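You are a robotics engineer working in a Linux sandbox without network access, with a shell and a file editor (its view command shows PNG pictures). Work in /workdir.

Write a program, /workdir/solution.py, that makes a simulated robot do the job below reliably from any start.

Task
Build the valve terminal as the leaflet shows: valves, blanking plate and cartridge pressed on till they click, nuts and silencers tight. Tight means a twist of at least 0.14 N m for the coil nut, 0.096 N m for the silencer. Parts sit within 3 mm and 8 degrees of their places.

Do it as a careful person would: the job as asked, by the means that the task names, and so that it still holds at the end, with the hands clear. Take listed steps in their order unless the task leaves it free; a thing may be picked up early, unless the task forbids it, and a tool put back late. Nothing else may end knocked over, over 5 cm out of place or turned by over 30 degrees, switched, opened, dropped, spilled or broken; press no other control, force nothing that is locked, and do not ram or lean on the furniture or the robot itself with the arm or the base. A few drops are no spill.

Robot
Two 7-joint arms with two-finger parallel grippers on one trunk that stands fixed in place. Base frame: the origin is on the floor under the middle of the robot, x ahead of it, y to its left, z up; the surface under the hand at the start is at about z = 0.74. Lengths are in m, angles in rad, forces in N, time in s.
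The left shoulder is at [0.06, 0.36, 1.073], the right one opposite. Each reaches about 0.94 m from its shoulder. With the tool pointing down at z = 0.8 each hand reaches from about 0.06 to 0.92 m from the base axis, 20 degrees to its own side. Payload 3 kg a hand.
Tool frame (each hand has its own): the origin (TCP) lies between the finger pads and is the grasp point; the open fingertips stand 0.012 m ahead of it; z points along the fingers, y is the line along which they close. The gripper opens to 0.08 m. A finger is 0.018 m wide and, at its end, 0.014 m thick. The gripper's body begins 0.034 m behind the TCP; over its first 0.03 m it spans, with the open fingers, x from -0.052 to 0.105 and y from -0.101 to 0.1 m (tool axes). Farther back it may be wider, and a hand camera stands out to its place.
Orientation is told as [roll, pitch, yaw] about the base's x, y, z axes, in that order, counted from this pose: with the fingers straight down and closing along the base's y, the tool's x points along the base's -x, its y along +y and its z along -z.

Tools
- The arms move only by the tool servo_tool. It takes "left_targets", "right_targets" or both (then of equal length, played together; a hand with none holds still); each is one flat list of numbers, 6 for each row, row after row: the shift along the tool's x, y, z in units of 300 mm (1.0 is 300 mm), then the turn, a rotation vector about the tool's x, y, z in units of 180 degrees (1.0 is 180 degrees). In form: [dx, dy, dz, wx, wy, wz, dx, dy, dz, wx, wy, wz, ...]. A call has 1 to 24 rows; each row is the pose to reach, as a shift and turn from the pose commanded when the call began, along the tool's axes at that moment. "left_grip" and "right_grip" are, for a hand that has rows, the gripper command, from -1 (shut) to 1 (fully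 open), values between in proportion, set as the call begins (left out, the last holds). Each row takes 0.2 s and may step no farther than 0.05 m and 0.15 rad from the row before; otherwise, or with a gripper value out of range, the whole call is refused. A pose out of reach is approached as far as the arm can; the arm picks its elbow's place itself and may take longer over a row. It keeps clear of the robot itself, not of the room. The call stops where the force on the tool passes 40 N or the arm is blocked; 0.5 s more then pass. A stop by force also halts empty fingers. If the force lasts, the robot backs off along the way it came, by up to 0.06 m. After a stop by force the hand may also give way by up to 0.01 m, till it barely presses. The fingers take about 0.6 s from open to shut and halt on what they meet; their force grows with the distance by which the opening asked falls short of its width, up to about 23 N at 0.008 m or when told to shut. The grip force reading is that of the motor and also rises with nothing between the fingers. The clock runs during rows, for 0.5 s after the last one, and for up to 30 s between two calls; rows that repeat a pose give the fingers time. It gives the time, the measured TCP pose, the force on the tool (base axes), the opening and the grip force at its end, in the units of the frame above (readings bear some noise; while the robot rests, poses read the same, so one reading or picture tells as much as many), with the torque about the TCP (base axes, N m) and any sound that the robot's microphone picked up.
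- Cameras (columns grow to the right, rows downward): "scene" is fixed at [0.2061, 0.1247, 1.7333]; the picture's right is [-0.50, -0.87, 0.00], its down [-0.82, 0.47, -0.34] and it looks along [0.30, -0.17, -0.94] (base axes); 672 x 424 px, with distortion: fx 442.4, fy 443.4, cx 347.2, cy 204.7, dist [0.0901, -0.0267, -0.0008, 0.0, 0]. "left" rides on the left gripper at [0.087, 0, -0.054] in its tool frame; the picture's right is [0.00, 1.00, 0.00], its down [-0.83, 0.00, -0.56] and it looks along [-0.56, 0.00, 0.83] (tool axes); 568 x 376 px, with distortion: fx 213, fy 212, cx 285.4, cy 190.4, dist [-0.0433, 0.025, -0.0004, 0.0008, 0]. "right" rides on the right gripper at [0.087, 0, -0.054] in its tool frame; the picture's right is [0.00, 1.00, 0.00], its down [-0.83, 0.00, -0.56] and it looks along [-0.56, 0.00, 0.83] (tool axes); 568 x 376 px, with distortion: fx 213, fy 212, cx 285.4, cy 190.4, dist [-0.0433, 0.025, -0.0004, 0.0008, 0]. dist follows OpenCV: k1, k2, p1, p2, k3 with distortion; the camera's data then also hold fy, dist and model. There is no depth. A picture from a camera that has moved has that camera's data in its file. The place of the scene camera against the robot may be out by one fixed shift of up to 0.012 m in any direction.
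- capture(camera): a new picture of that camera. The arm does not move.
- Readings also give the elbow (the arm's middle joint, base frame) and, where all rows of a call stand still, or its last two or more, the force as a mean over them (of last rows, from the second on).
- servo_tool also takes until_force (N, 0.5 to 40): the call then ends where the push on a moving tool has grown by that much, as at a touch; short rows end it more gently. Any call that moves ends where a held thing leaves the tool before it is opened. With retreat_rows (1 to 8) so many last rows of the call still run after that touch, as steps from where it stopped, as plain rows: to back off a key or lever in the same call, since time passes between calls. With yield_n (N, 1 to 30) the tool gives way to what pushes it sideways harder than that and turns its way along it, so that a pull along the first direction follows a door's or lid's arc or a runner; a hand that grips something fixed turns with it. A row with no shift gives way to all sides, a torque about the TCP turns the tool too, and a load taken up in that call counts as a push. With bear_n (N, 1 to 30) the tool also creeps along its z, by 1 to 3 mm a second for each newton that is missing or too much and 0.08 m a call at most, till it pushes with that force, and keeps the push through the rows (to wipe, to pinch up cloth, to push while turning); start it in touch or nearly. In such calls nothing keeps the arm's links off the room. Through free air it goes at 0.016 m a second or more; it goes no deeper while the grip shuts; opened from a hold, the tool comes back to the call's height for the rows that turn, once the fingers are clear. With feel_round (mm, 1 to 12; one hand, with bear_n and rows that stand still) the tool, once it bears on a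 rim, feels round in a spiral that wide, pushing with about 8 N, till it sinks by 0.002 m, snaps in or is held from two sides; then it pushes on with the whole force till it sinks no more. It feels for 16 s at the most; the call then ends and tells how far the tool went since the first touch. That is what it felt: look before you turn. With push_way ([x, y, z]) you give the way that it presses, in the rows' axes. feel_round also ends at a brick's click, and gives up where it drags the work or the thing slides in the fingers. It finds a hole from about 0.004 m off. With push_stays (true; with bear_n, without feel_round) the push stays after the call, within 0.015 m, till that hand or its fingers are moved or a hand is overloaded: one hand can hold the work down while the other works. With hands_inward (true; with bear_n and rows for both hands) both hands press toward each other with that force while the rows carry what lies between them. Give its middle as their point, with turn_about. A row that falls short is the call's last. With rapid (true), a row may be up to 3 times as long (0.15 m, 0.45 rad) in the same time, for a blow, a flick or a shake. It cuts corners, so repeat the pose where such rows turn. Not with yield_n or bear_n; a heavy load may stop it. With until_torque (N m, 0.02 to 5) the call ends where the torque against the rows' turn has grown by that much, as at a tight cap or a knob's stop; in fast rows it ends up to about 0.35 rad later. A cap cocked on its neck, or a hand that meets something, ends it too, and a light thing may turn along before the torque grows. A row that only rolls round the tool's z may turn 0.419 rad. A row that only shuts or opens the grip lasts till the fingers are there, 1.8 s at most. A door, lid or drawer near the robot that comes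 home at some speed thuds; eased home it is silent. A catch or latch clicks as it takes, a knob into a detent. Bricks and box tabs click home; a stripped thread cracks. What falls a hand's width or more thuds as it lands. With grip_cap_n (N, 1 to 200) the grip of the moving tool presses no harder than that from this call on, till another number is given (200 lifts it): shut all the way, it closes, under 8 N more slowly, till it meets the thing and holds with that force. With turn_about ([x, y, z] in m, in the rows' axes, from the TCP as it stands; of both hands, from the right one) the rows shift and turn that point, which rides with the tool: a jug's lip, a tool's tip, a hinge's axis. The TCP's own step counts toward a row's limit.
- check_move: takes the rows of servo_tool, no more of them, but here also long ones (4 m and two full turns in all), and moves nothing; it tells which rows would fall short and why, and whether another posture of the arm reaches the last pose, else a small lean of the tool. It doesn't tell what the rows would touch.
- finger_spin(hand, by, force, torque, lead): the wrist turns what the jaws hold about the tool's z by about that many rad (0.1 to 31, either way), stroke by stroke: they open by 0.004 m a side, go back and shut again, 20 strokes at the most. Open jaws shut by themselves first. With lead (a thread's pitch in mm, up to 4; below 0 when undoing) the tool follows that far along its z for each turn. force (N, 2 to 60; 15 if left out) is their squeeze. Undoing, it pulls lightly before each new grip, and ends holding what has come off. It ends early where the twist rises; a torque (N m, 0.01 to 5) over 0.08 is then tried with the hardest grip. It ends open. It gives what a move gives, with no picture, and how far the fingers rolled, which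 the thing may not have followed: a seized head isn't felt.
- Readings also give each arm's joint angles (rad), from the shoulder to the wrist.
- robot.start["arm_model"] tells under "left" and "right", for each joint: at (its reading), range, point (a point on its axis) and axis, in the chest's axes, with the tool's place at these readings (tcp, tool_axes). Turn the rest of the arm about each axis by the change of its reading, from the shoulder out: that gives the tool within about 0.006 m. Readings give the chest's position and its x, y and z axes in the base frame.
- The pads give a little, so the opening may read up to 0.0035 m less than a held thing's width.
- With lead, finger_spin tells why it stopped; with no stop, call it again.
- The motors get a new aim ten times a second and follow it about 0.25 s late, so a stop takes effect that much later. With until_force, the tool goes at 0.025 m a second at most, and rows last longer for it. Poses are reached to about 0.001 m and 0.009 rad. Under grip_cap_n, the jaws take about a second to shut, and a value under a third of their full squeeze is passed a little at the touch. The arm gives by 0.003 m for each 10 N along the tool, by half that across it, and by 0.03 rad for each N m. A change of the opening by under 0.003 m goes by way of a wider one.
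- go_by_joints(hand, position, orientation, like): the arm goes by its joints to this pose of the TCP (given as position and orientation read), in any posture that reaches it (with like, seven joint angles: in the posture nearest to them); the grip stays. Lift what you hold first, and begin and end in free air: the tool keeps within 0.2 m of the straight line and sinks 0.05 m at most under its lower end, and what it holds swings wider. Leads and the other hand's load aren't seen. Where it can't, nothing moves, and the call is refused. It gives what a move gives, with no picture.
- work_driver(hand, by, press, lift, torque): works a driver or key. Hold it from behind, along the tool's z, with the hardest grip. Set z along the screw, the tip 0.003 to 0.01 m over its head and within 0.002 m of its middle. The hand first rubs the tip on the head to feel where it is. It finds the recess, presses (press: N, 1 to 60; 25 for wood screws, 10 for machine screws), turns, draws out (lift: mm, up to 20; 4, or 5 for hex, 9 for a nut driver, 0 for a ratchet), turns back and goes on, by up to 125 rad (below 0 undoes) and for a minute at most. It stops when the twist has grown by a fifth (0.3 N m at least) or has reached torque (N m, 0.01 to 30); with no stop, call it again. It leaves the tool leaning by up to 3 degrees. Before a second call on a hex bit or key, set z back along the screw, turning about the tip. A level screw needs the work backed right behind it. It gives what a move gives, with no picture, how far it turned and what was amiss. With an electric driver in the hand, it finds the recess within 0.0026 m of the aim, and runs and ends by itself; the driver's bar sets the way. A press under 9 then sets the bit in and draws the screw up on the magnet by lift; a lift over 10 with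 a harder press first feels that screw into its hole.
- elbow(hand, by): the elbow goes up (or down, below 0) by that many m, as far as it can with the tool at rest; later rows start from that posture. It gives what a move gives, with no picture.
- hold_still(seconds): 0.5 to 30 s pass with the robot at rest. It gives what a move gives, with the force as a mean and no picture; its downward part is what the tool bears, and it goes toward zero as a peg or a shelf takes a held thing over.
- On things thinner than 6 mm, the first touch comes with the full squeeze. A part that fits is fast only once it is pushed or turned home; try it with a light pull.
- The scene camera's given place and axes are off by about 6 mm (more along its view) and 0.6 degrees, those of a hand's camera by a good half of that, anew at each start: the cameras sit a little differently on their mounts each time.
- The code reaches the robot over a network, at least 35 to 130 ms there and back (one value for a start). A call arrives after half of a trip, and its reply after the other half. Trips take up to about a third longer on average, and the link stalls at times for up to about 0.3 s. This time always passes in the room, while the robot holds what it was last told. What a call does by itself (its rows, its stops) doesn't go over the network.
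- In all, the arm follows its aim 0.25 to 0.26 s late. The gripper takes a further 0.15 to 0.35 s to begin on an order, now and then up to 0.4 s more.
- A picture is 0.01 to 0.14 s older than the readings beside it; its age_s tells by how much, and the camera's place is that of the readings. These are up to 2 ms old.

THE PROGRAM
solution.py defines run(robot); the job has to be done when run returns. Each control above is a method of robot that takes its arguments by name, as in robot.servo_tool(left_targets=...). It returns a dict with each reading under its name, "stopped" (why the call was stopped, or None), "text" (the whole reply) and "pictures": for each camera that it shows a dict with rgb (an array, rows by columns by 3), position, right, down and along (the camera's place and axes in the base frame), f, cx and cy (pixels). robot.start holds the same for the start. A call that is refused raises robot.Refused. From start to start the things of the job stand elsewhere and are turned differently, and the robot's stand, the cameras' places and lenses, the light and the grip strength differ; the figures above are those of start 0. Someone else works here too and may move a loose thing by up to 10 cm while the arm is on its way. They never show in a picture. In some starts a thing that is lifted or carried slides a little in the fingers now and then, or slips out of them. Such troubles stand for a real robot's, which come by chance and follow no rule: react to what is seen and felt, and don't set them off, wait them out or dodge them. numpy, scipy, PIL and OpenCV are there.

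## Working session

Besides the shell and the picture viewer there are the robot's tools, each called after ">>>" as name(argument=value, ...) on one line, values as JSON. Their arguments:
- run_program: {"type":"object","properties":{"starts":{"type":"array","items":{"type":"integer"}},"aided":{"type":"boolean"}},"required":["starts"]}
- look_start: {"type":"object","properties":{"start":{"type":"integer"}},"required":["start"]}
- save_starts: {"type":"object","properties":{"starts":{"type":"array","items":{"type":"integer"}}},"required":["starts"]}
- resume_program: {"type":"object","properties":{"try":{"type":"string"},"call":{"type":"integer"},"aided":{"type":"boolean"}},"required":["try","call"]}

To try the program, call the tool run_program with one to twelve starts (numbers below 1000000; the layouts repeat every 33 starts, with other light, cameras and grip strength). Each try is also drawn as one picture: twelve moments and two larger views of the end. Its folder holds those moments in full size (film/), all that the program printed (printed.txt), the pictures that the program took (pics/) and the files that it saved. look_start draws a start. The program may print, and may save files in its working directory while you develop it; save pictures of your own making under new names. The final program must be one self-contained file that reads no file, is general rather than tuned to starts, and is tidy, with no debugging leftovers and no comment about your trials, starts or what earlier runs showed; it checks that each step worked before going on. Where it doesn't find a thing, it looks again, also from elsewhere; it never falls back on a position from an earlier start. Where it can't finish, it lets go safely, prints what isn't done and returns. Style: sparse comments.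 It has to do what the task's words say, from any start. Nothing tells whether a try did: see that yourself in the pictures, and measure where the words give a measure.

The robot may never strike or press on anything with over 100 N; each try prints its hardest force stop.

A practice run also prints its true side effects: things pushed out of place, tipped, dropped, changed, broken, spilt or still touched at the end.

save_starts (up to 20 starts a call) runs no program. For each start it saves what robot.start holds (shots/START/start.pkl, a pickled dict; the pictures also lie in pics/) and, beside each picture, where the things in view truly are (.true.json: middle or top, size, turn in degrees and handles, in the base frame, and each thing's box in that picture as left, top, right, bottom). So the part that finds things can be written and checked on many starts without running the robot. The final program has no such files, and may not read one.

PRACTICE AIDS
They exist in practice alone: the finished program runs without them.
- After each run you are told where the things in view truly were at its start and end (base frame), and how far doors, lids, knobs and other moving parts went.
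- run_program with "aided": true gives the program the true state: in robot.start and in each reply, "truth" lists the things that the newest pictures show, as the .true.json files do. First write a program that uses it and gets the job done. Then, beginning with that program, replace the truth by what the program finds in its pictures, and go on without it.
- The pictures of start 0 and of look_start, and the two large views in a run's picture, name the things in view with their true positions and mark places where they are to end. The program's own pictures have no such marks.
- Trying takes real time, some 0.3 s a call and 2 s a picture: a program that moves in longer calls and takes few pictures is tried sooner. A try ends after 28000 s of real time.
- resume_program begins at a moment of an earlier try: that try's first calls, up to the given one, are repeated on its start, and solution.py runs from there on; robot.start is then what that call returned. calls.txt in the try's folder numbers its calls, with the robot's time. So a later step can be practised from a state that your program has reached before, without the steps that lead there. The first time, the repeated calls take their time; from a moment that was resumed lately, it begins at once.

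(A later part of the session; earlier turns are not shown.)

```bash
cd /workdir; ls; ls src dev; wc -l src/*.py; cat dev/build.sh; cat dev/z_dev.py; grep -n "LOG(" src/*.py | wc -l
```

```text
__pycache__
data
dev
pics
runs
shots
solution.py
src
start0
tmp
tools_mont.py
tr.py
dev:
ba.py
ba2.py
build.sh
cache.py
chk.py
collect.py
ed.py
leaf.py
lib0.py
lib1.py
load.py
m37.npy
m70.npy
man.pkl
mos.py
ov.py
ov2.py
rep.py
replay.py
shapes0.py
short.sh
show.py
t_bad.py
t_board.py
t_cal.py
t_coil.py
t_curve.py
t_dbg.py
t_dims.py
t_fake.py
t_find.py
t_job.py
t_loads.py
t_paint.py
t_parts.py
t_plan.py
t_post.py
t_slide.py
t_slip.py
t_tight.py
t_total.py
t_touch.py
t_twist.py
t_yaw.py
t_yaw2.py
tracks.pkl
v0.py
v_loads.py
z_dev.py

src:
a_geom.py
b_kit.py
c_arm.py
d_camera.py
e_board.py
f_find.py
g_plan.py
h_bench.py
i_skills.py
j_job.py
  166 src/a_geom.py
  173 src/b_kit.py
  177 src/c_arm.py
  114 src/d_camera.py
   84 src/e_board.py
  187 src/f_find.py
  244 src/g_plan.py
  188 src/h_bench.py
  282 src/i_skills.py
  201 src/j_job.py
 1816 total
#!/bin/bash
cd /workdir
if [ "$1" = final ]; then python3 dev/strip.py; else cat src/*.py dev/z_dev.py > solution.py; fi
python3 -m py_compile solution.py && wc -l solution.py


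import pickle, time, traceback
_log = open("log.txt", "w")
_stream = open("replies.pkl", "wb")
_state = dict(t=0, n=0)


def LOG(*a):
    with np.printoptions(precision=2, suppress=True, linewidth=200):
        print("%4d %6.1f" % (_state["n"], _state["t"]), *["%.2f" % x if isinstance(x, float) else x for x in a], file=_log, flush=True)


def TRUTH(T, kind):
    names = {"coil": "solenoid coil", "cartridge": "supply cartridge"}
    c = apply(T, kind.shape.middle)
    things = [t for t in _state.get("truth") or [] if t["name"] == names.get(kind.name, kind.name)]
    t = min(things, key=lambda t: norm(np.array(t["centre"]) - c), default=None)
    return t and "true-believed %s yaw %.0f/%.0f tilt %s/%.0f" % (np.round((np.array(t["centre"]) - c) * 1000, 1), t["yaw"] + 90, np.arctan2(T[1, 0], T[0, 0]) / DEG, t["tilt"], tilt_of(T) / DEG)


def YAW(arm):
    p = arm.read("position")
    things = [t for t in _state.get("truth") or [] if t["name"] in ("coil nut", "silencer")]
    t = min(things, key=lambda t: norm(np.array(t["centre"]) - p), default=None)
    return t and "yaw %.0f" % t["yaw"]


class Recorder:
    def __init__(self, robot):
        self.robot, self.start, self.Refused = robot, robot.start, robot.Refused
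        pickle.dump(dict(robot.start), _stream)

    def __getattr__(self, name):
        def call(**k):
            _state["n"] += 1
            try:
                r = getattr(self.robot, name)(**k)
            except self.Refused as e:
                pickle.dump((name, k, str(e)), _stream)
                LOG("REFUSED", name, e)
                raise
            _state["t"] = r.get("time_s", _state["t"])
            _state["truth"] = r.get("truth")
            lean = dict(r, pictures={c: dict(p, rgb=None) for c, p in r.get("pictures", {}).items()})
            pickle.dump((name, k, lean), _stream)
            _stream.flush()
            if r["stopped"] and "as was asked" not in r["stopped"] and "torque grew" not in r["stopped"]:
                LOG("STOP", r["stopped"][:160])
            for line in r["text"].splitlines():
                if line.startswith("heard"):
                    LOG(line)
            return r
        return call


_run, _print = run, print


def print(*a, **k):
    _print(*a, **k)
    if "file" not in k:
        LOG("PRINT", *a)


def run(robot):
    try:
        _run(Recorder(robot))
    except Exception:
        LOG(traceback.format_exc())
        print("CRASH", traceback.format_exc()[-600:])
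    print("sim %.0f s, cpu %.0f s, %d calls" % (_state["t"], time.process_time(), _state["n"]))
16
```

```bash
cd /workdir; cat src/a_geom.py src/b_kit.py src/c_arm.py src/d_camera.py
```

```text
import contextlib
import copy
import functools
import itertools

import cv2
import numpy as np
from scipy.ndimage import gaussian_filter, grey_opening
from scipy.spatial import ConvexHull
from scipy.spatial.transform import Rotation

MM = 0.001
DEG = np.pi / 180
X, Y, Z = np.eye(3)
DOWN = np.diag([-1.0, 1.0, -1.0])
SIDE = {"left": 1, "right": -1}
norm = np.linalg.norm


# ---------------------------------------------------------------- geometry

def rot(v):
    return Rotation.from_rotvec(np.reshape(v, (-1, 3))).as_matrix().reshape(np.shape(v) + (3,))


def rotvec(R):
    return Rotation.from_matrix(R.reshape(-1, 3, 3)).as_rotvec().reshape(R.shape[:-1])


def unit(v):
    return v / np.maximum(norm(v, axis=-1, keepdims=True), 1e-12)


def wrap(a):
    return (a + np.pi) % (2 * np.pi) - np.pi


def swing(a, b):
    """Rotation vector of the shortest turn from direction a to direction b."""
    axis = np.cross(a, b)
    return unit(axis) * np.arctan2(norm(axis, axis=-1), np.sum(a * b, axis=-1))[..., None]


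def frame(p=(0, 0, 0), R=np.eye(3)):
    p, R = np.asarray(p, float), np.asarray(R, float)
    T = np.zeros(np.broadcast_shapes(p.shape[:-1], R.shape[:-2]) + (4, 4))
    T[..., :3, :3], T[..., :3, 3], T[..., 3, 3] = R, p, 1
    return T


def inv(T):
    return np.linalg.inv(T)


def apply(T, P):
    if T.ndim == 2:
        return P @ T[:3, :3].T + T[:3, 3]
    return P @ np.swapaxes(T[..., :3, :3], -1, -2) + T[..., None, :3, 3]


def nudge(T, d, about=(0, 0, 0)):
    """T shifted by d[:3] and turned by d[3:] round its own point `about`, both in the outer axes."""
    c = apply(T, np.reshape(about, (1, 3)))[..., 0, :]
    return frame(c + d[..., :3], rot(d[..., 3:])) @ frame(-c) @ T


def shifted(T, d):
    return frame(d) @ T


def tilt_of(T):
    return np.arccos(np.clip(T[..., 2, 2], -1, 1))


class Solid:
    """A convex piece with one paint."""

    def __init__(self, corners, paint=None):
        hull = ConvexHull(corners)
        self.paint, self.corners = paint, corners[hull.vertices]
        self.triangles, self.facing = corners[hull.simplices], hull.equations[:, :3]
        _, first = np.unique(np.round(hull.equations, 5) + 0.0, axis=0, return_index=True)
        self.planes = hull.equations[first]
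        self.edges = [(*corners[np.delete(hull.simplices[i], k)], self.facing[i], self.facing[j])
                      for i, near in enumerate(hull.neighbors) for k, j in enumerate(near)
                      if i < j and self.facing[i] @ self.facing[j] < 0.9999]

    def gap(self, P):
        return (P @ self.planes[:, :3].T + self.planes[:, 3]).max(-1)

    def entry(self, eye, D):
        """Where the rays eye + t D enter the solid: t (inf for a miss) and the face's number."""
        slope = D @ self.planes[:, :3].T
        slope[np.abs(slope) < 1e-12] = 1e-12
        t = -(self.planes[:, :3] @ eye + self.planes[:, 3]) / slope
        front = np.where(slope < 0, t, -np.inf)
        near, far = front.max(-1), np.where(slope > 0, t, np.inf).min(-1)
        return np.where((near < far) & (near > 0), near, np.inf), front.argmax(-1)


def box(xs, ys, zs, paint=None):
    return Solid(np.array([(x, y, z) for x in xs for y in ys for z in zs]) * MM, paint)


def turned(profile, paint=None, at=(0, 0), sides=20):
    """A solid of revolution from (height, radius) pairs."""
    a = (np.arange(sides) + 0.5) * 2 * np.pi / sides
    ring = np.c_[np.cos(a), np.sin(a)] / np.cos(np.pi / sides) ** 0.67
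    return Solid(np.vstack([np.c_[at + r * ring, np.full(sides, z)] for z, r in profile]) * MM, paint)


def lookup(image, uv):
    """The nearest pixels of an image; the border continues outward."""
    u = np.clip(uv[..., 0] + 0.5, 0, image.shape[1] - 1).astype(np.intp)
    v = np.clip(uv[..., 1] + 0.5, 0, image.shape[0] - 1).astype(np.intp)
    return image[v, u]


def along(a, b, step):
    n = max(1, round(norm(b - a) / step))
    return a + (b - a) * ((np.arange(n) + 0.5) / n)[:, None]


class Shape:
    """A union of solids, with points on its edges and on its skin."""

    def __init__(self, solids, step=2 * MM):
        self.solids = solids
        self.corners = np.vstack([s.corners for s in solids])
        self.middle = (self.corners.min(0) + self.corners.max(0)) / 2
        self.radius = norm(self.corners - self.middle, axis=1).max()
        rows = np.array([(p, unit(b - a), n, m) for s in solids for a, b, n, m in s.edges for p in along(a, b, step)])
        self.edge = rows[self.gap(rows[:, 0]) > -0.05 * MM]

    def gap(self, P):
        return np.min([s.gap(P) for s in self.solids], axis=0)

    def skin(self, step):
        """Patches of the outside, about step wide: their middles, normals, areas and solids."""
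        rows, rng = [], np.random.default_rng(0)
        for k, solid in enumerate(self.solids):
            a, b, c = solid.triangles.transpose(1, 0, 2)
            areas = np.cumsum(norm(np.cross(b - a, c - a), axis=1) / 2)
            i = np.searchsorted(areas, (np.arange(3000) + 0.5) / 3000 * areas[-1])
            P = np.einsum("nk,nkd->nd", rng.dirichlet(np.ones(3), len(i)), solid.triangles[i])
            bare = np.c_[P, solid.facing[i] * step][self.gap(P + solid.facing[i] * 0.02 * MM) > 0]
            share = areas[-1] / len(i)
            count = max(4, round(len(bare) * share / step ** 2))
            _, patch, middles = cv2.kmeans(np.float32(bare), count, None, (cv2.TERM_CRITERIA_MAX_ITER, 12, 0), 1, cv2.KMEANS_PP_CENTERS)
            rows.append((middles[:, :3], unit(middles[:, 3:]), np.bincount(patch.ravel()) * share, np.full(count, k)))
        return [np.concatenate(column) for column in zip(*rows)]

    def hides(self, eye, P):
        D = P - eye
        reach = 1 - 0.6 * MM / norm(D, axis=-1)
        return np.any([s.entry(eye, D)[0] < reach for s in self.solids], axis=0)

    def outline(self, eye):
        """Points and tangents of the contours and sharp creases seen from eye."""
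        P, T, n, m = self.edge.transpose(1, 0, 2)
        look = unit(eye - P)
        a, b = np.sum(n * look, 1), np.sum(m * look, 1)
        keep = (a * b < 0) | ((np.minimum(a, b) > 0.15) & (np.sum(n * m, 1) < 0.5))
        P, T = P[keep], T[keep]
        seen = ~self.hides(eye, P)
        return P[seen], T[seen]


# ---------------------------------------------------------------- the kit, in mm from the manifold's middle

CAMERA = frame([0.087, 0, -0.054], np.transpose([Y, unit(np.array([-0.83, 0, -0.56])), unit(np.array([-0.56, 0, 0.83]))]))
TABLE_Z = 0.74
BOARD_X, BOARD_Y, BOARD_THICKNESS = (-200, 130), (-280, 280), 8
TOP = 38
STATIONS = (75, 25, -25, -75)
PORTS = ((-33, 62), (-33, 0), (-33, -62))
SOCKETS = ((60, 165), (60, -165), (-20, -165))
PRINTED_BOXES = [(x, y, 24.7) for x in (-25, -125) for y in (165, 230)] + [(-30, -230, 32.7), (-130, -165, 32.7), (-130, -230, 32.7)]
PRINTED_RINGS = ((-140, 90), (-140, 35), (-140, -20))

MANIFOLD = Shape([box((-50, 50), (-104, 104), (0, TOP)), box((-58, 58), (-122, 122), (0, 14))], 5 * MM)
FIXTURES = ([turned([(0, 10.5), (8, 10.5)], at=at) for at in SOCKETS]
            + [box((x * a, x * 65), (y * b, y * 129), (0, 9)) for x in (-1, 1) for y in (-1, 1) for a, b in ((45, 122), (58, 109))]
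            + [turned([(TOP, radius), (TOP + 7, radius)], at=(x, y)) for y in STATIONS for x, radius in ((11, 4), (33, 5.5))])


def off_board(P):
    """How far points lie beyond each of the board's four sides."""
    low, high = np.transpose([BOARD_X, BOARD_Y]) * MM
    return np.concatenate([low - P[..., :2], P[..., :2] - high], -1)


def loop(corners, step):
    corners = np.array(corners, float) * MM
    return [(p, unit(b - a)) for a, b in zip(corners, np.roll(corners, -1, 0)) for p in along(a, b, step * MM)]


def rectangle(xs, ys, z, step):
    return loop([(xs[0], ys[0], z), (xs[1], ys[0], z), (xs[1], ys[1], z), (xs[0], ys[1], z)], step)


def circle(x, y, z, radius):
    return [(np.array([x + radius * np.cos(a), y + radius * np.sin(a), z]) * MM, np.array([-np.sin(a), np.cos(a), 0]))
            for a in np.arange(14) * 2 * np.pi / 14]


PRINT = np.array(sum([rectangle((x - half, x + half), (y - 15.7, y + 15.7), 0, 6) for x, y, half in PRINTED_BOXES]
                     + [circle(x, y, 0, 13.7) for x, y in PRINTED_RINGS], []))
RIMS = np.array(sum([circle(x, y, TOP, 5.4) for x, y in PORTS], rectangle((-50, 50), (-104, 104), TOP, 4)))


def board_outline(eye):
    P, tangents = np.concatenate([PRINT, RIMS]).transpose(1, 0, 2)
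    seen = ~MANIFOLD.hides(eye, P)
    return P[seen], tangents[seen], (np.arange(len(P)) < len(PRINT))[seen]


# Colours against the board's: log brightness facing up and facing sideways, red-green, green-blue; then their spreads.
PAINTS = {
    "red": (0.09, -0.69, 0.87, 0.05, 0.22, 0.40, 0.20, 0.05),
    "yellow": (0.40, -0.39, 0.26, 0.64, 0.20, 0.36, 0.06, 0.14),
    "green": (0.00, -0.73, -0.50, 0.44, 0.20, 0.32, 0.14, 0.10),
    "blue": (0.38, -0.45, -0.27, -0.43, 0.18, 0.38, 0.09, 0.10),
    "brass": (-0.06, -0.78, 0.26, 0.47, 0.30, 0.45, 0.08, 0.17),
    "bronze": (0.36, -0.10, 0.30, 0.39, 0.18, 0.22, 0.05, 0.07),
    "white": (0.90, 0.35, 0.03, 0.03, 0.20, 0.38, 0.06, 0.06),
    "steel": (0.70, -0.30, 0.03, 0.03, 0.28, 0.50, 0.04, 0.05),
    "mirror": (0.40, 0.00, 0.03, 0.04, 0.40, 0.40, 0.20, 0.20),
    "grey": (0.52, -0.28, 0.02, 0.01, 0.22, 0.35, 0.04, 0.04),
    "black": (-0.20, -1.13, 0.02, 0.02, 0.24, 0.47, 0.045, 0.055),
    "hole": (-1.80, -1.80, 0.00, 0.00, 0.90, 0.90, 0.06, 0.08),
    "bore": (-0.35, -0.35, 0.01, 0.01, 0.45, 0.45, 0.04, 0.04),
    "amber": (0.60, 0.20, 0.16, 0.25, 0.30, 0.40, 0.06, 0.09),
    "label": (0.60, 0.10, 0.02, 0.01, 0.45, 0.45, 0.04, 0.04),
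}
EMPHASIS = {"hole": 2.5, "bore": 2.5, "amber": 8}


class Kind:
    """A sort of part. Its origin is the middle of its foot; its first solid is the one that catches the eye."""

    def __init__(self, name, clarity, solids, round_=False):
        self.name, self.clarity, self.shape, self.round = name, clarity, Shape(solids), round_
        body = solids[0].corners
        self.core, self.girth = body.mean(0), max(np.ptp(body, axis=0).min() / 2, 8 * MM)
        self.size = np.ptp(self.shape.corners, axis=0).max()
        self.paints = np.array([PAINTS[solid.paint] for solid in solids], np.float32)
        self.emphasis = np.array([EMPHASIS.get(solid.paint, 1) for solid in solids])
        area = np.sum(self.shape.skin(0.02)[2])
        self.coarse, self.fine = self.shape.skin(np.sqrt(area / 70)), self.shape.skin(np.sqrt(area / 400))
        self.points = np.vstack([self.shape.edge[:, 0], self.fine[0]])
        self.marks = np.vstack([self.shape.corners[::2 if round_ else 1], self.coarse[0]])

    def outline(self, eye):
        P, tangents = self.shape.outline(eye)
        return P, tangents, np.zeros(len(P), bool)

    def apart(self, A, B):
        """How far two poses of this kind of part are from each other."""
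        ends = self.core + 0.02 * np.array([Z, -Z] if self.round else [Z, -Z, X])
        return norm(apply(A, ends) - apply(B, ends), axis=-1).max(-1)


def valve(paint):
    return Kind(f"{paint} valve", 2.0, [
        box((-21.7, 21.7), (-12.7, 12.7), (0, 23.6), paint), box((-21.8, -10.6), (-11, 11), (23, 30.6), "white"),
        turned([(23, 4.5), (55, 4.5)], "mirror", (6, 0), 12), turned([(55, 4), (65, 4)], "white", (6, 0), 12)])


VALVES = [valve(paint) for paint in ("red", "yellow", "green")]
PLATE = Kind("blanking plate", 2.2, [box((-21.7, 21.7), (-12.7, 12.7), (0, 15.6), "blue"), box((-21, -11), (-11, 11), (15, 16.8), "white")])
COIL = Kind("coil", 1.5, [box((-15.5, 15.5), (-12.6, 12.6), (0, 31.6), "black"), box((15, 29.7), (-10.2, 10.2), (2, 23.8), "grey"),
                     turned([(-0.1, 5), (31.8, 5)], "hole", sides=12), box((-15.7, -15), (-9.5, 9.5), (17, 26), "label"),
                     turned([(23, 1.6), (24.6, 1.6)], "amber", (23, 0), 6)])
NUT = Kind("coil nut", 1.7, [turned([(0, 10.6), (12, 10.6)], "steel"), turned([(-0.1, 4.3), (12.1, 4.3)], "bore", sides=12)], True)
CARTRIDGE = Kind("cartridge", 2.2, [turned([(27.2, 7.4), (30.6, 7.4)], "blue"), turned([(8, 7.8), (27.2, 7.8)], "black"),
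                                    turned([(0, 5), (8, 5)], "black", sides=12), turned([(30, 2.8), (30.7, 2.8)], "hole", sides=12)], True)
SILENCER = Kind("silencer", 2.7, [turned([(7.6, 9.3), (21, 9.3)], "brass"), turned([(21, 8), (36.5, 6.5)], "bronze"),
                             turned([(0, 5), (7.6, 5)], "brass", sides=12)], True)
STOCK = {**dict.fromkeys(VALVES, 1), PLATE: 1, SILENCER: 2, COIL: 3, CARTRIDGE: 1, NUT: 3}


class Part:
    def __init__(self, kind, pose):
        self.kind, self.pose = kind, pose
        self.doubts, self.failures, self.vetted = 0, [], False
        if kind.round:
            axis = pose[:3, 2] * (-1 if kind is NUT and pose[2, 2] < 0 else 1)
            R = rot(np.arctan2(axis[1], axis[0]) * Z) @ rot(np.arccos(np.clip(axis[2], -1, 1)) * Y)
            self.pose = frame(self.centre - R @ kind.core, R)

    @property
    def centre(self):
        return apply(self.pose, self.kind.core)

    @property
    def bodies(self):
        return [apply(self.pose, solid.corners) for solid in self.kind.shape.solids]


class Relief:
    """A map of how high things stand on and round the board, in 1 mm cells."""

    CORNER = np.array([-0.45, -0.55])

    def __init__(self, parts=()):
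        self.map = np.full((1100, 850), -BOARD_THICKNESS * MM, np.float32)
        for solid in [box(BOARD_X, BOARD_Y, (-1, 0))] + MANIFOLD.solids[::-1] + FIXTURES:
            hull = cv2.convexHull(np.round(self.cell(solid.corners) * 8).astype(np.int32))
            cv2.fillConvexPoly(self.map, hull, solid.corners[:, 2].max(), shift=3)
        for part in parts:
            self.heap(apply(part.pose, part.kind.points))

    def cell(self, P):
        return (P[..., :2] - self.CORNER) / MM

    def heap(self, P):
        low = np.clip(self.cell(P).min(0).astype(int) - 4, 0, None)
        window = self.map[low[1]:low[1] + 100, low[0]:low[0] + 100]
        u, v = np.clip(np.round(self.cell(P) - low).astype(int), 0, np.array(window.shape[::-1]) - 1).T
        patch = np.full_like(window, -1)
        np.maximum.at(patch, (v, u), P[:, 2])
        np.maximum(window, cv2.morphologyEx(patch, cv2.MORPH_CLOSE, np.ones((7, 7))), out=window)

    def height(self, P):
        return lookup(self.map, self.cell(P))

    def drop(self, kind, poses):
        """The poses raised or lowered till the part touches."""
        P = apply(poses, kind.marks)
        return frame((self.height(P) - P[..., 2]).max(-1)[..., None] * Z) @ poses

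    def slope(self, kind, poses):
        """The turn that lays each pose along the ground beneath it."""
        P = apply(poses, kind.marks)
        h, xy = self.height(P), P[..., :2] - P[..., :2].mean(-2, keepdims=True)
        h = np.minimum(h - h.min(-1, keepdims=True), 14 * MM)
        rise = (np.linalg.pinv(xy) @ h[..., None])[..., 0]
        return np.cross(np.c_[rise, np.zeros(len(P))], Z)


# ---------------------------------------------------------------- arms

HOUSING = [box((-24, 24), (-101, 101), (-70, -34)), box((-32, 32), (-103, 103), (-106, -48)),
           box((-52, -24), (-18, 18), (-82, -44)), box((24, 106), (-24, 24), (-76, -34))]
WRIST = turned([(-100, 52), (-250, 52)], sides=10)
JAW = [Solid(np.array([(x * half, y, z) for half, thickness, z in ends for x in (-1, 1) for y in (0, thickness)]) * MM)
       for ends in (((9, 14, 12), (9, 15, -6)), ((9, 15, -6), (10.5, 26, -34)))]


def jaws(points, *openings):
    """Points of a shut finger, as they lie on both fingers at these openings."""
    return [(points + opening / 2 * Y) * [1, side, 1] for opening in openings for side in (-1, 1)]


def attitude(yaw, pitch=0.0):
    """Tool axes, fingers down; a positive pitch swings the fingers away from the hand camera."""
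    yaw, pitch = np.broadcast_arrays(np.asarray(yaw, float), np.asarray(pitch, float))
    return rot(yaw[..., None] * Z) @ rot(-pitch[..., None] * Y) @ DOWN


class Mishap(Exception):
    """A step did not work out. Its weight is how much of the patience for that step it uses up."""

    def __init__(self, message, weight=1):
        super().__init__(message)
        self.weight = weight


class Rig:
    """The link to the robot. It counts the catches that are heard to hold. Poses are kept in the frame of the kit board."""

    def __init__(self, robot):
        self.robot, self.readings, self.catches = robot, dict(robot.start), 0
        self.board = np.eye(4)
        self.arms = {name: Arm(self, name) for name in SIDE}

    def call(self, control, **arguments):
        try:
            reply = getattr(self.robot, control)(**arguments)
        except self.robot.Refused as refusal:
            raise Mishap(f"a call was refused ({refusal})") from refusal
        self.readings.update({f"{name}_mean force": reply[f"{name}_wrist_force"] for name in SIDE if f"{name}_wrist_force" in reply})
        self.readings.update(reply)
        for line in reply["text"].splitlines():
            if line.startswith("heard"):
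                self.catches += line.count("snap") + line.count("click") - line.count("pop")
        return reply


class Arm:
    def __init__(self, rig, name):
        self.rig, self.name, self.side = rig, name, SIDE[name]
        start = rig.robot.start
        model = start["arm_model"][name]
        chest = frame(start["chest position"], Rotation.from_matrix(np.transpose(start["chest axes"])).as_matrix())
        self.at, self.range = np.array(model["at"]), np.array(model["range"])
        self.points = apply(chest, np.array(model["point"]))
        self.axes = unit(np.array(model["axis"]) @ chest[:3, :3].T)
        self.tool = chest @ frame(model["tcp"], Rotation.from_matrix(np.transpose(model["tool_axes"])).as_matrix())
        self.shoulder, self.sense = self.points[0], np.sign(self.axes[0, 2])
        self.bias = np.eye(4)

    def read(self, what):
        return np.array(self.rig.readings[f"{self.name}_{what}"], float)

    @property
    def pose(self):
        R = Rotation.from_euler("xyz", self.read("orientation")).as_matrix() @ DOWN
        return self.bias @ inv(self.rig.board) @ frame(self.read("position"), R)

    @property
    def width(self):
        return float(self.read("width"))

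    def chain(self, q):
        """Joint points, joint axes and the tool's pose, in the base frame."""
        T = np.tile(np.eye(4), (len(q), 1, 1))
        points, axes = np.zeros((2, len(q), 7, 3))
        for i, (p, a) in enumerate(zip(self.points, self.axes)):
            points[:, i], axes[:, i] = T[:, :3, :3] @ p + T[:, :3, 3], T[:, :3, :3] @ a
            R = rot((q[:, i] - self.at[i])[:, None] * a)
            T = T @ frame(p - R @ p, R)
        return points, axes, T @ self.tool

    def polar(self, T):
        """Radius and bearing from the shoulder, height, lean and wrist roll of poses in the base frame."""
        d = T[..., :3, 3] - self.shoulder
        bearing = np.arctan2(d[..., 1], d[..., 0])
        lean = swing(-Z, T[..., :3, 2])
        level = rot(-lean) @ T[..., :3, :3] @ DOWN
        middle = self.sense * self.range[6].mean()
        roll = middle + wrap(bearing - np.arctan2(level[..., 1, 0], level[..., 0, 0]) - middle)
        return np.stack([norm(d[..., :2], axis=-1), bearing, d[..., 2], lean[..., 0], lean[..., 1], roll], -1)

    def from_polar(self, c):
        radius, bearing, height, roll = c[:, 0], c[:, 1], c[:, 2], c[:, 5]
        p = self.shoulder + np.c_[radius * np.cos(bearing), radius * np.sin(bearing), height]
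        return frame(p, rot(np.c_[c[:, 3:5], 0 * roll]) @ attitude(bearing - roll))

    def solve(self, poses):
        """Elbow-up postures for tool poses, and which of them are reached well inside the joint ranges."""
        goal = self.rig.board @ poses
        c = self.polar(goal)
        q = np.tile([0.0, 0.3, 0.0, 1.9, 0.0, 0.95, 0.0], (len(goal), 1))
        q[:, 0], q[:, 6] = self.sense * c[:, 1], self.sense * c[:, 5]
        low, high = self.range[:, 0] + 0.15, self.range[:, 1] - 0.15
        low[3] = 0.75
        for _ in range(14):
            points, axes, T = self.chain(q)
            turn = rotvec(goal[:, :3, :3] @ np.swapaxes(T[:, :3, :3], 1, 2))
            miss = np.c_[goal[:, :3, 3] - T[:, :3, 3], 0.2 * turn]
            J = np.concatenate([np.cross(axes, T[:, None, :3, 3] - points), 0.2 * axes], 2)
            J[:, 2] = 0
            step = (J @ np.linalg.solve(np.swapaxes(J, 1, 2) @ J + 1e-4 * np.eye(6), miss[..., None]))[..., 0]
            q = np.clip(q + step / np.maximum(1, np.abs(step).max(1, keepdims=True) / 0.5), low, high)
        return q, norm(miss, axis=1) < 0.5 * MM

    def path(self, start, goal, step=0.04, turn=0.13):
        """Poses from start to goal that swing round the shoulder and keep the wrist off its stops."""
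        a, b = self.polar(self.rig.board @ np.array([start, goal]))
        d = b - a
        length = norm([d[0], d[1] * max(a[0], b[0]), d[2]])
        n = max(1, int(np.ceil(max(length / step, (norm(d[3:5]) + abs(d[1] - d[5])) / turn))))
        return inv(self.rig.board) @ self.from_polar(a + d * (np.arange(1, n + 1) / n)[:, None])

    def play(self, poses, opening=None, **options):
        """Runs through the poses, counted from the measured one; returns the last reply."""
        poses, origin = list(poses), self.pose
        if opening is not None:
            options[f"{self.name}_grip"] = float(np.clip(opening / 0.04 - 1, -1, 1))
        while True:
            steps, poses = inv(origin) @ np.array(poses[:24]), poses[24:]
            rows = np.c_[steps[:, :3, 3] / 0.3, rotvec(steps[:, :3, :3]) / np.pi]
            reply = self.rig.call("servo_tool", **{f"{self.name}_targets": rows.ravel().tolist()}, **options)
            if reply["stopped"] or not poses:
                return reply
            origin = origin @ steps[-1]

    def shift(self, d, rows=2, **options):
        return self.play([shifted(self.pose, d)] * rows, **options)

    def grip(self, opening):
        return self.play([self.pose], opening)

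    def miss(self, goal):
        d = inv(self.pose) @ goal
        return norm(d[:3, 3]) + 0.1 * norm(rotvec(d[:3, :3]))

    @property
    def force(self):
        return self.read("mean force") @ self.rig.board[:3, :3]

    @property
    def berth(self):
        """Where the hand waits while the other one works."""
        y, z = self.rig.board[1:3, 3] + (self.side * 0.48, 0.4)
        x = self.shoulder[0] + np.sqrt(0.58 ** 2 - (y - self.shoulder[1]) ** 2)
        return inv(self.rig.board) @ frame([x, y, z], attitude(0))

    @property
    def swivel(self):
        """How far the upper arm has rolled; past a quarter turn the shoulder runs into its stop."""
        return abs(self.read("joint angles")[2])

    def unwind(self):
        """Rolls the upper arm back. At the berth it stands upright, so that the hand hardly moves."""
        with contextlib.suppress(Mishap):
            self.rig.call("go_by_joints", hand=self.name, position=self.read("position").tolist(),
                          orientation=self.read("orientation").tolist(), like=self.solve(self.pose[None])[0][0].tolist())

    def gaze(self, target, distance, yaw, slant):
        """The tool pose from which the hand camera sees target, slant off the vertical."""
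        R = attitude(yaw, slant - 20 * DEG)
        sight = R @ np.array([-np.sin(20 * DEG), 0, np.cos(20 * DEG)])
        return frame(target - distance * sight - R @ CAMERA[:3, 3], R)


# ---------------------------------------------------------------- pictures

class View:
    """An undistorted picture with the camera's pose in the board frame."""

    def __init__(self, picture, name):
        self.name, self.measured, self.information = name, None, None
        self.K = np.array([[picture["f"], 0, picture["cx"]], [0, picture["fy"], picture["cy"]], [0, 0, 1.0]])
        self.size = picture["rgb"].shape[1::-1]
        maps = cv2.initUndistortRectifyMap(self.K, np.array(picture["dist"], float), None, self.K, self.size, 5)
        self.rgb = cv2.remap(picture["rgb"], *maps, cv2.INTER_LANCZOS4, borderMode=cv2.BORDER_REPLICATE)
        axes = Rotation.from_matrix(np.transpose([picture[k] for k in ("right", "down", "along")]))
        self.given = self.pose = frame(picture["position"], axes.as_matrix())
        self.clear = np.zeros(self.rgb.shape[:2], np.uint8)
        self.clear[4:-4, 4:-4] = 1

    def without(self, bodies, margin=1.5 * MM):
        """The same view with convex bodies, given by their corners, blanked out."""
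        view = copy.copy(self)
        view.clear = self.clear.copy()
        for corners in bodies:
            view.cover(view.clear, corners, 0, margin)
        return view

    @property
    def eye(self):
        return self.pose[:3, 3]

    @property
    def matrix(self):
        return self.K @ inv(self.pose)[:3]

    def project(self, P):
        M = self.matrix
        q = P @ M[:, :3].T + M[:, 3]
        return np.clip(q[..., :2] / np.maximum(q[..., 2:], 1e-3), -3000, 3000)

    def rays(self, uv):
        return np.concatenate([uv, np.ones_like(uv[..., :1])], -1) @ (self.pose[:3, :3] @ inv(self.K)).T

    def cover(self, image, corners, value, margin=0.0):
        """Paints the outline of a convex body, widened by margin, into image."""
        hull = cv2.convexHull(np.round(self.project(corners) * 8).astype(np.int32))
        cv2.fillConvexPoly(image, hull, value, shift=3)
        if margin:
            width = 2 * margin * self.K[0, 0] / norm(corners.mean(0) - self.eye)
            cv2.polylines(image, [hull], True, value, max(1, round(width)), shift=3)

    def sees(self, P):
        return lookup(self.clear, self.project(P)) > 0

    def edges(self, P, tangents, ridge, reach):
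        """For model points, the nearby image edge (or bright line): its normal, offset and weight."""
        uv = self.project(P)
        t = unit(self.project(P + tangents * 0.2 * MM) - uv)
        n = t[:, ::-1] * [1, -1]
        s = np.arange(-np.ceil(reach) - 2, np.ceil(reach) + 2.1, 0.5)
        grid = (uv[:, None] + s[:, None] * n[:, None]).astype(np.float32)
        cut = np.mean([cv2.remap(self.rgb, grid + np.float32(k * t[:, None]), None, cv2.INTER_CUBIC) for k in (-1, 0, 1)], 0)
        cut = 20 * np.sqrt(cut + 4)
        line = (2 * cut[:, 3:-3] - cut[:, :-6] - cut[:, 6:] - np.abs(cut[:, :-6] - cut[:, 6:]) / 2).mean(-1) / 2
        step = norm(cut[:, 5:-1] + cut[:, 4:-2] - cut[:, 2:-4] - cut[:, 1:-5], axis=-1) / 3.5
        g, s = np.where(np.reshape(ridge, (-1, 1)), line, step), s[4:-4]
        a, b, c = g[:, :-2], g[:, 1:-1], g[:, 2:]
        merit = np.where((b >= a) & (b > c) & (b > 0), np.sqrt(np.abs(b)) * np.exp(-0.5 * (s / reach) ** 2), 0)
        i, k = np.arange(len(P)), merit.argmax(1)
        a, b, c = a[i, k], b[i, k], c[i, k]
        offset = s[k] + 0.25 * (a - c) / np.minimum(a - 2 * b + c, -1e-6)
        return n, np.sum(n * uv, 1) + offset, (merit[i, k] > 0) * b ** 2 / (b ** 2 + 25)


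def align(views, outline, start, prior, reaches, about=(0, 0, 0)):
    """Fits a pose to image edges. prior is the information on a nudge of start.

    Returns the pose, the information the edges gave, and the share of the outline that was found."""
    d, centre = np.zeros(6), apply(start, np.asarray(about, float))
    T, information, found = start, np.zeros((6, 6)), 0.0
    for reach in reaches:
        rows = []
        for view in views:
            P, tangents, ridge = outline(apply(inv(T), view.eye))
            P, tangents = apply(T, P), tangents @ T[:3, :3].T
            seen = view.sees(P)
            if seen.any():
                P, M = P[seen], view.matrix
                n, offset, weight = view.edges(P, tangents[seen], ridge[seen], reach)
                now = np.sum(n * view.project(P), 1)
                slope = (n @ M[:2, :3] - now[:, None] * M[2, :3]) / (P @ M[2, :3] + M[2, 3])[:, None]
                rows.append(np.c_[slope, np.cross(P - centre - d[:3], slope), now - offset, weight])
        if not rows:
            break
        rows, step = np.vstack(rows), np.zeros(6)
        J, miss, weight = rows[:, :6], rows[:, 6], rows[:, 7]
        for k in range(6):
            w = weight / (1 + ((miss + J @ step) / (reach / min(k + 1, 3))) ** 2) ** 1.5
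            information = J.T @ (J * w[:, None])
            step = -np.linalg.solve(information + prior, J.T @ (w * miss) + prior @ d)
        d, found = d + step, w.mean()
        T = nudge(start, d, about)
    return T, information, found


def spread(shift, turn):
    """The information of independent errors in shift and turn."""
    return np.diag(np.r_[np.broadcast_to(shift, 3), np.broadcast_to(turn, 3)] ** -2.0)


def difference(A, B, about=(0, 0, 0)):
    """The nudge that takes B to A."""
    about = np.reshape(about, (1, 3))
    turn = rotvec(A[..., :3, :3] @ np.swapaxes(B[..., :3, :3], -1, -2))
    return np.concatenate([(apply(A, about) - apply(B, about))[..., 0, :], turn], -1)
```

```bash
cd /workdir; cat src/e_board.py src/f_find.py
```

```text
# ---------------------------------------------------------------- finding the board

def find_board(views):
    """The rough pose of the board: a bright manifold on a dark board on a bright table."""
    cell = 5 * MM
    xs, ys = np.arange(0.05, 1.25, cell), np.arange(-0.8, 0.8, cell)
    layers = []
    for z in (BOARD_THICKNESS, BOARD_THICKNESS + TOP):
        P = np.stack(np.broadcast_arrays(xs[:, None], ys, TABLE_Z + z * MM), -1)
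        layer = np.zeros(P.shape[:2], np.float32)
        for view in views:
            light = np.log(cv2.blur(view.rgb, (3, 3)).mean(-1) + 8.0)
            seen, light = view.sees(P), lookup(light, view.project(P))
            if seen.any():
                layer += seen * np.tanh(3 * (light - np.percentile(light[seen], [15, 90]).mean()))
        layers.append(layer)
    offsets = np.arange(-76, 77) * cell / MM
    best = (-np.inf,)
    for yaw in np.arange(-45, 46, 1.5) * DEG:
        x = np.cos(yaw) * offsets[:, None] + np.sin(yaw) * offsets
        y = np.cos(yaw) * offsets - np.sin(yaw) * offsets[:, None]
        outside = np.maximum.reduce([BOARD_X[0] - x, x - BOARD_X[1], BOARD_Y[0] - y, y - BOARD_Y[1]])
        inside = np.maximum(np.abs(x) - 50, np.abs(y) - 104)
        low = 1.0 * ((outside > 0) & (outside < 25)) - 1.0 * ((outside < 0) & (outside > -25)) - 0.2 * ((outside < -25) & (inside > 25))
        high = 1.5 * (inside < 0) - 1.5 * ((inside > 0) & (inside < 25))
        score = sum(cv2.filter2D(layer, -1, np.float32(k), borderType=cv2.BORDER_CONSTANT) for layer, k in zip(layers, (low, high)))
        i, j = np.unravel_index(score.argmax(), score.shape)
        best = max(best, (score[i, j], xs[i], ys[j], yaw))
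    return frame([best[1], best[2], TABLE_Z + BOARD_THICKNESS * MM], rot(best[3] * Z))


class Calibration:
    """Learns the board's pose and how the hand cameras sit, from the board's lines in every picture."""

    JITTER = spread(0.4 * MM, 0.0012)

    def __init__(self, board):
        self.guess, self.state, self.sightings = board, np.zeros(18), []
        self.prior = np.diag(np.r_[[0.02, 0.02, 0.0008, 0.002, 0.002, 0.05], ([0.004] * 3 + [0.008] * 3) * 2] ** -2.0)
        self.doubt = inv(self.prior)

    def board(self, state=None):
        return nudge(self.guess, (self.state if state is None else state)[:6])

    def expected(self, name, given, state):
        mount = state[6:12] if name == "left" else state[12:]
        return inv(self.board(state)) @ given @ frame(mount[:3], rot(mount[3:]))

    def slopes(self, name, given):
        poses = np.array([self.expected(name, given, self.state + 1e-5 * e) for e in np.eye(18)])
        return difference(poses, self.expected(name, given, self.state)).T / 1e-5

    def add(self, view):
        """Places the view; False if the board's lines were not found in it."""
        view.pose = self.expected(view.name, view.given, self.state)
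        J = self.slopes(view.name, view.given)
        doubt = J @ self.doubt @ J.T + inv(self.JITTER)
        wide = np.trace(doubt[:3, :3]) > (2.5 * MM) ** 2
        starts = [frame([x, y, 0]) for x in (0, -0.008, 0.008) for y in (0, -0.008, 0.008)] if wide else [np.eye(4)]
        fits = [align([view], board_outline, start, inv(doubt) / 9, (6, 4, 3, 2, 1.5)[0 if wide else 2:], view.eye) for start in starts]
        T, information, found = max(fits, key=lambda fit: fit[2])
        if found < 0.3:
            return False
        view.measured, view.information = inv(T) @ view.pose, information
        weight = information @ inv(np.eye(6) + inv(self.JITTER) @ information)
        self.sightings.append([view.name, view.given, view.measured, weight, J])
        for _ in range(2):
            H, g = self.prior.copy(), self.prior @ self.state
            for name, given, measured, weight, J in self.sightings:
                miss = difference(self.expected(name, given, self.state), measured)
                weight = weight / (1 + miss @ weight @ miss / 25)
                H, g = H + J.T @ weight @ J, g + J.T @ weight @ miss
            self.doubt = inv(H)
            self.state = self.state - self.doubt @ g
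        return True

    def place(self, view):
        """Sets the view's pose from the arm's readings and the lines seen in it."""
        view.pose = self.expected(view.name, view.given, self.state)
        if view.measured is not None:
            pull = view.information @ difference(view.measured, view.pose)
            view.pose = nudge(view.pose, np.linalg.solve(view.information + self.JITTER, pull))


# ---------------------------------------------------------------- finding the parts

def evidence(tone, paint, up):
    """Log odds that pixels show a paint rather than their background; up is how far the surface faces up."""
    up = np.clip(up, 0, 1)
    mean, width = (paint[..., k + 1] + (paint[..., k] - paint[..., k + 1]) * up for k in (0, 4))
    z = ((tone[..., 0] - mean) / width) ** 2
    z += ((tone[..., 1] - paint[..., 2]) / paint[..., 6]) ** 2 + ((tone[..., 2] - paint[..., 3]) / paint[..., 7]) ** 2
    density = 1 / (14 * width * paint[..., 6] * paint[..., 7] * np.square(np.square(1 + z / 6)))
    return np.log(0.1 + np.minimum(density / tone[..., 3], 20))


class Sight:
    """A view's pixels as brightness, two hues, how common that colour is there, and depth of what is known."""

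    def __init__(self, view, known=()):
        self.view = view
        rays = view.rays(np.stack(np.meshgrid(*map(np.arange, view.size)), -1))
        ground = view.eye[:2] - rays[..., :2] * view.eye[2] / np.minimum(rays[..., 2:], -1e-6)
        outside = off_board(ground)
        region = np.uint8(np.select([outside.max(-1) < 0, outside.max(-1) < 30 * MM], [0, 1], 3 + outside.argmax(-1)))
        view.cover(region, MANIFOLD.corners, 2)
        depth = np.full(region.shape, 9.0)
        depth[region == 2] = np.min([s.entry(view.eye, rays[region == 2])[0] for s in MANIFOLD.solids], 0).clip(0, 9)
        self.free = view.clear.copy()
        for solid in FIXTURES:
            view.cover(self.free, solid.corners, 0, MM)
        for part in known:
            self.explain(part)
        board = view.rgb[(region == 0) & (self.free > 0)]
        colour = (view.rgb + np.float32(2)) / np.float32(np.median(board, 0) + 2 if len(board) > 500 else 80)
        light = colour.mean(-1)
        tone = np.dstack([np.log(light), *(-np.diff(colour) / (light[..., None] + 0.15)).transpose(2, 0, 1)])
        sizes, counts = (0.15, 0.04, 0.04), (36, 64, 64)
        bins = np.ravel_multi_index(((tone + (3.5, 1.2, 1.2)) / sizes).astype(int).transpose(2, 0, 1), counts, "clip")
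        usual = np.ones_like(light)
        for k in np.unique(region):
            sample = (region == k) & (self.free > 0)
            if k < 3 and sample.any():
                sample[sample] = norm(tone[sample, 1:] - np.median(tone[sample, 1:], 0), axis=1) < 0.08
            histogram = np.bincount(bins[sample], minlength=np.prod(counts))
            histogram = gaussian_filter(histogram.reshape(counts) / (histogram.sum() + 1.0), 0.8) / np.prod(sizes)
            usual[region == k] = histogram.ravel()[bins[region == k]] + 0.05
        self.tone = np.dstack([tone, usual, depth]).astype(np.float32)

    def explain(self, part):
        for corners in part.bodies:
            self.view.cover(self.free, corners, 0, 1.5 * MM)

    def likeness(self, kind, poses, fine=False):
        """For each pose, the evidence summed over the area that shows, and that area."""
        P, normals, areas, solids = kind.fine if fine else kind.coarse
        eyes = apply(inv(poses), self.view.eye[None])
        facing = np.sum(unit(np.float32(eyes - P)) * normals, -1)
        if fine:
            facing *= [~kind.shape.hides(eye[0], P + normals * 0.5 * MM) for eye in eyes]
        i, k = np.nonzero(facing > 0.1)
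        q = apply(np.float32(self.view.matrix @ poses), P)[i, k]
        uv = q[:, :2] / np.maximum(q[:, 2:], 1e-3)
        tone = lookup(self.tone, uv)
        weight = (areas * kind.emphasis[solids])[k] * facing[i, k] * lookup(self.free, uv) * (q[:, 2] < tone[:, 4] + 3 * MM)
        odds = evidence(tone, kind.paints[solids[k]], np.float32(poses[:, 2, :3] @ normals.T)[i, k])
        return np.array([np.bincount(i, w, len(poses)) for w in (weight * odds, weight)])

    def heat(self, kind, P):
        """How much the picture round each point looks like the part's body."""
        tone = self.tone[::2, ::2]
        odds = np.maximum(evidence(tone, kind.paints[0], 0), evidence(tone, kind.paints[0], 1)).clip(-0.7)
        blur = 0.3 * kind.girth * self.view.K[0, 0] / self.view.eye[2]
        odds = cv2.GaussianBlur(odds * self.free[::2, ::2], (0, 0), blur)
        uv = self.view.project(P)
        return lookup(odds, uv / 2) * self.view.sees(P) * ((P - self.view.eye) @ self.view.pose[:3, 2] < lookup(self.tone[..., 4], uv))


def likeness(sights, kind, poses, fine=False):
    return sum((sight.likeness(kind, poses, fine) for sight in sights), np.zeros((2, len(poses))))


def support(views, kind, pose):
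    """The share of the part's outline that the pictures show at this pose."""
    return align(views, kind.outline, pose, spread(1e-5, 1e-4), (1.5,), kind.core)[2]


def quality(sights, kind, pose):
    """About 1 for a part that is plainly there, 0 or less where none is or little of it shows."""
    sights = nearest(sights, apply(pose, kind.core))
    total, area = likeness(sights, kind, pose[None], True)[:, 0]
    edges = support([s.view for s in sights], kind, pose)
    return total / (area + 0.05 * kind.fine[2].sum()) / kind.clarity * np.clip((edges - 0.1) / 0.3, 0, 1)


def climb(sights, kind, poses, vary, rounds):
    """Improves the most promising of the poses by trial; vary(poses, scale) gives poses near them."""
    scores = likeness(sights, kind, poses)[0]
    for keep, scale in rounds:
        chosen = []
        while len(chosen) < keep and scores.max() > -np.inf:
            chosen.append(poses[scores.argmax()])
            scores[kind.apart(poses, chosen[-1]) < 10 * MM * scale] = -np.inf
        poses = np.concatenate([chosen, vary(np.repeat(chosen, 30, 0), scale)])
        scores = likeness(sights, kind, poses)[0]
    return scores.max(), poses[scores.argmax()]


def settle(views, kind, pose, relief):
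    """Refines a resting part's pose on its edges; one that is nearly upright stands flat."""
    if tilt_of(pose) > 4 * DEG:
        pose = align(views, kind.outline, pose, spread(2 * MM, 0.1), (3, 2, 2, 1.5, 1.5), kind.core)[0]
    if tilt_of(pose) < 7 * DEG:
        pose = nudge(pose, np.r_[0, 0, 0, swing(pose[:3, 2], Z)], kind.core)
        pose[2, 3] = min(np.unique(relief.height(apply(pose, kind.marks))), key=lambda z: abs(z - pose[2, 3]))
        pose = align(views, kind.outline, pose, spread([2 * MM, 2 * MM, 1e-5], [1e-4, 1e-4, 0.1]), (3, 2, 1.5), kind.core)[0]
    return pose


def nearest(sights, spot, count=6):
    return sorted((s for s in sights if s.view.sees(spot)), key=lambda s: norm(s.view.eye - spot))[:count]


def examine(sights, kind, spot, relief, rng, again=2):
    """The resting pose near spot that best explains the pictures, and its quality."""
    every, sights = sights, nearest(sights, spot)

    def seeds(up, lean):
        n = 60 if kind.round and up[2] else 200 if up[2] > 0 else 120
        R = rot(rng.uniform(-np.pi, np.pi, (n, 1)) * Z) @ rot(swing(up + 1e-6, Z))
        poses = frame(spot + rng.normal(0, 0.4 * kind.girth, (n, 3)) - R @ kind.core, R)
        turn = (relief.slope(kind, poses) * rng.uniform(0.5, 1.5, (n, 1)) + rng.normal(0, 0.1, (n, 3))) * lean
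        return relief.drop(kind, nudge(poses, np.c_[0 * turn, turn], kind.core))

    def vary(poses, scale, lean=1):
        d = rng.normal(0, scale, (len(poses), 6)) * [3 * MM, 3 * MM, 0, 0.2 * lean, 0.2 * lean, 0.2]
        d[::2, 3:5] = 0
        return relief.drop(kind, nudge(poses, d, kind.core))

    rounds = (4, 1), (3, 0.8), (2, 0.5)
    sides = [X] if kind.round else [X, -X, Y, -Y]
    rivals = [climb(sights, kind, seeds(Z, 0), lambda poses, scale: vary(poses, scale, 0), rounds),
              climb(sights, kind, seeds(Z, 1), vary, rounds)]
    rivals += [climb(sights, kind, seeds(up, 1), vary, rounds) for up in sides + [-Z] * (kind is not NUT)]
    best, leader = max(rivals, key=lambda rival: rival[0])
    if again and best > 0 and norm((apply(leader, kind.core) - spot)[:2]) > 0.5 * kind.girth:
        return examine(every, kind, apply(leader, kind.core), relief, rng, again - 1)
    poses = [climb(sights, kind, pose[None], vary, ((1, 0.5), (2, 0.4), (1, 0.25)))[1] if k else pose
             for k, (score, pose) in enumerate(rivals) if score >= best - 0.3 * abs(best)]
    poses = np.array([settle([s.view for s in sights], kind, pose, relief) for pose in poses])
    favour = 1 + 0.04 * (tilt_of(poses) < DEG) + 0.05 * (tilt_of(poses) < 45 * DEG)
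    favour *= [0.5 + support([s.view for s in sights], kind, pose) for pose in poses]
    pose = poses[np.argmax(likeness(sights, kind, poses, True)[0] * favour)]
    return quality(sights, kind, pose), pose


def find_parts(sights, wanted, known, rng):
    """Looks for wanted[kind] more parts of each kind."""
    xs, ys = np.arange(BOARD_X[0] - 70, BOARD_X[1] + 50, 3) * MM, np.arange(BOARD_Y[0] - 80, BOARD_Y[1] + 81, 3) * MM
    grid = np.stack(np.broadcast_arrays(xs[:, None], ys, 0), -1)
    relief, found = Relief(known), []

    def accept(part):
        found.append(part)
        relief.heap(apply(part.pose, part.kind.points))
        for sight in sights:
            sight.explain(part)

    for kind, count in wanted.items():
        P = np.array([grid + (relief.height(grid) + z)[..., None] * Z for z in (kind.core[2] + 0.3 * kind.girth, kind.girth)])
        untried, doubtful = 1 / (1 + (off_board(P).max(-1) / 0.05).clip(0) ** 4), []
        while count > 0 and len(doubtful) < count + 4:
            heat = (sum(s.heat(kind, P) for s in sights) / np.sqrt(sum(s.view.sees(P) * 1.0 for s in sights) + 1)).clip(0)
            heat = untried * (heat - np.maximum(grey_opening(heat, (1, 21, 1)), grey_opening(heat, (1, 1, 21))))
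            if heat.max() <= 0:
                break
            spot = P[np.unravel_index(heat.argmax(), heat.shape)]
            q, pose = examine(sights, kind, spot, relief, rng)
            untried[np.minimum(*(norm((P - p)[..., :2], axis=-1) for p in (spot, apply(pose, kind.core)))) < 15 * MM] = 0
            if q > 0.7:
                accept(Part(kind, pose))
                count -= 1
            else:
                doubtful.append((q, pose))
        for _, pose in sorted(doubtful, key=lambda d: -d[0]):
            if count > 0 and quality(sights, kind, pose) > 0.4:
                accept(Part(kind, pose))
                count -= 1
    return found
```

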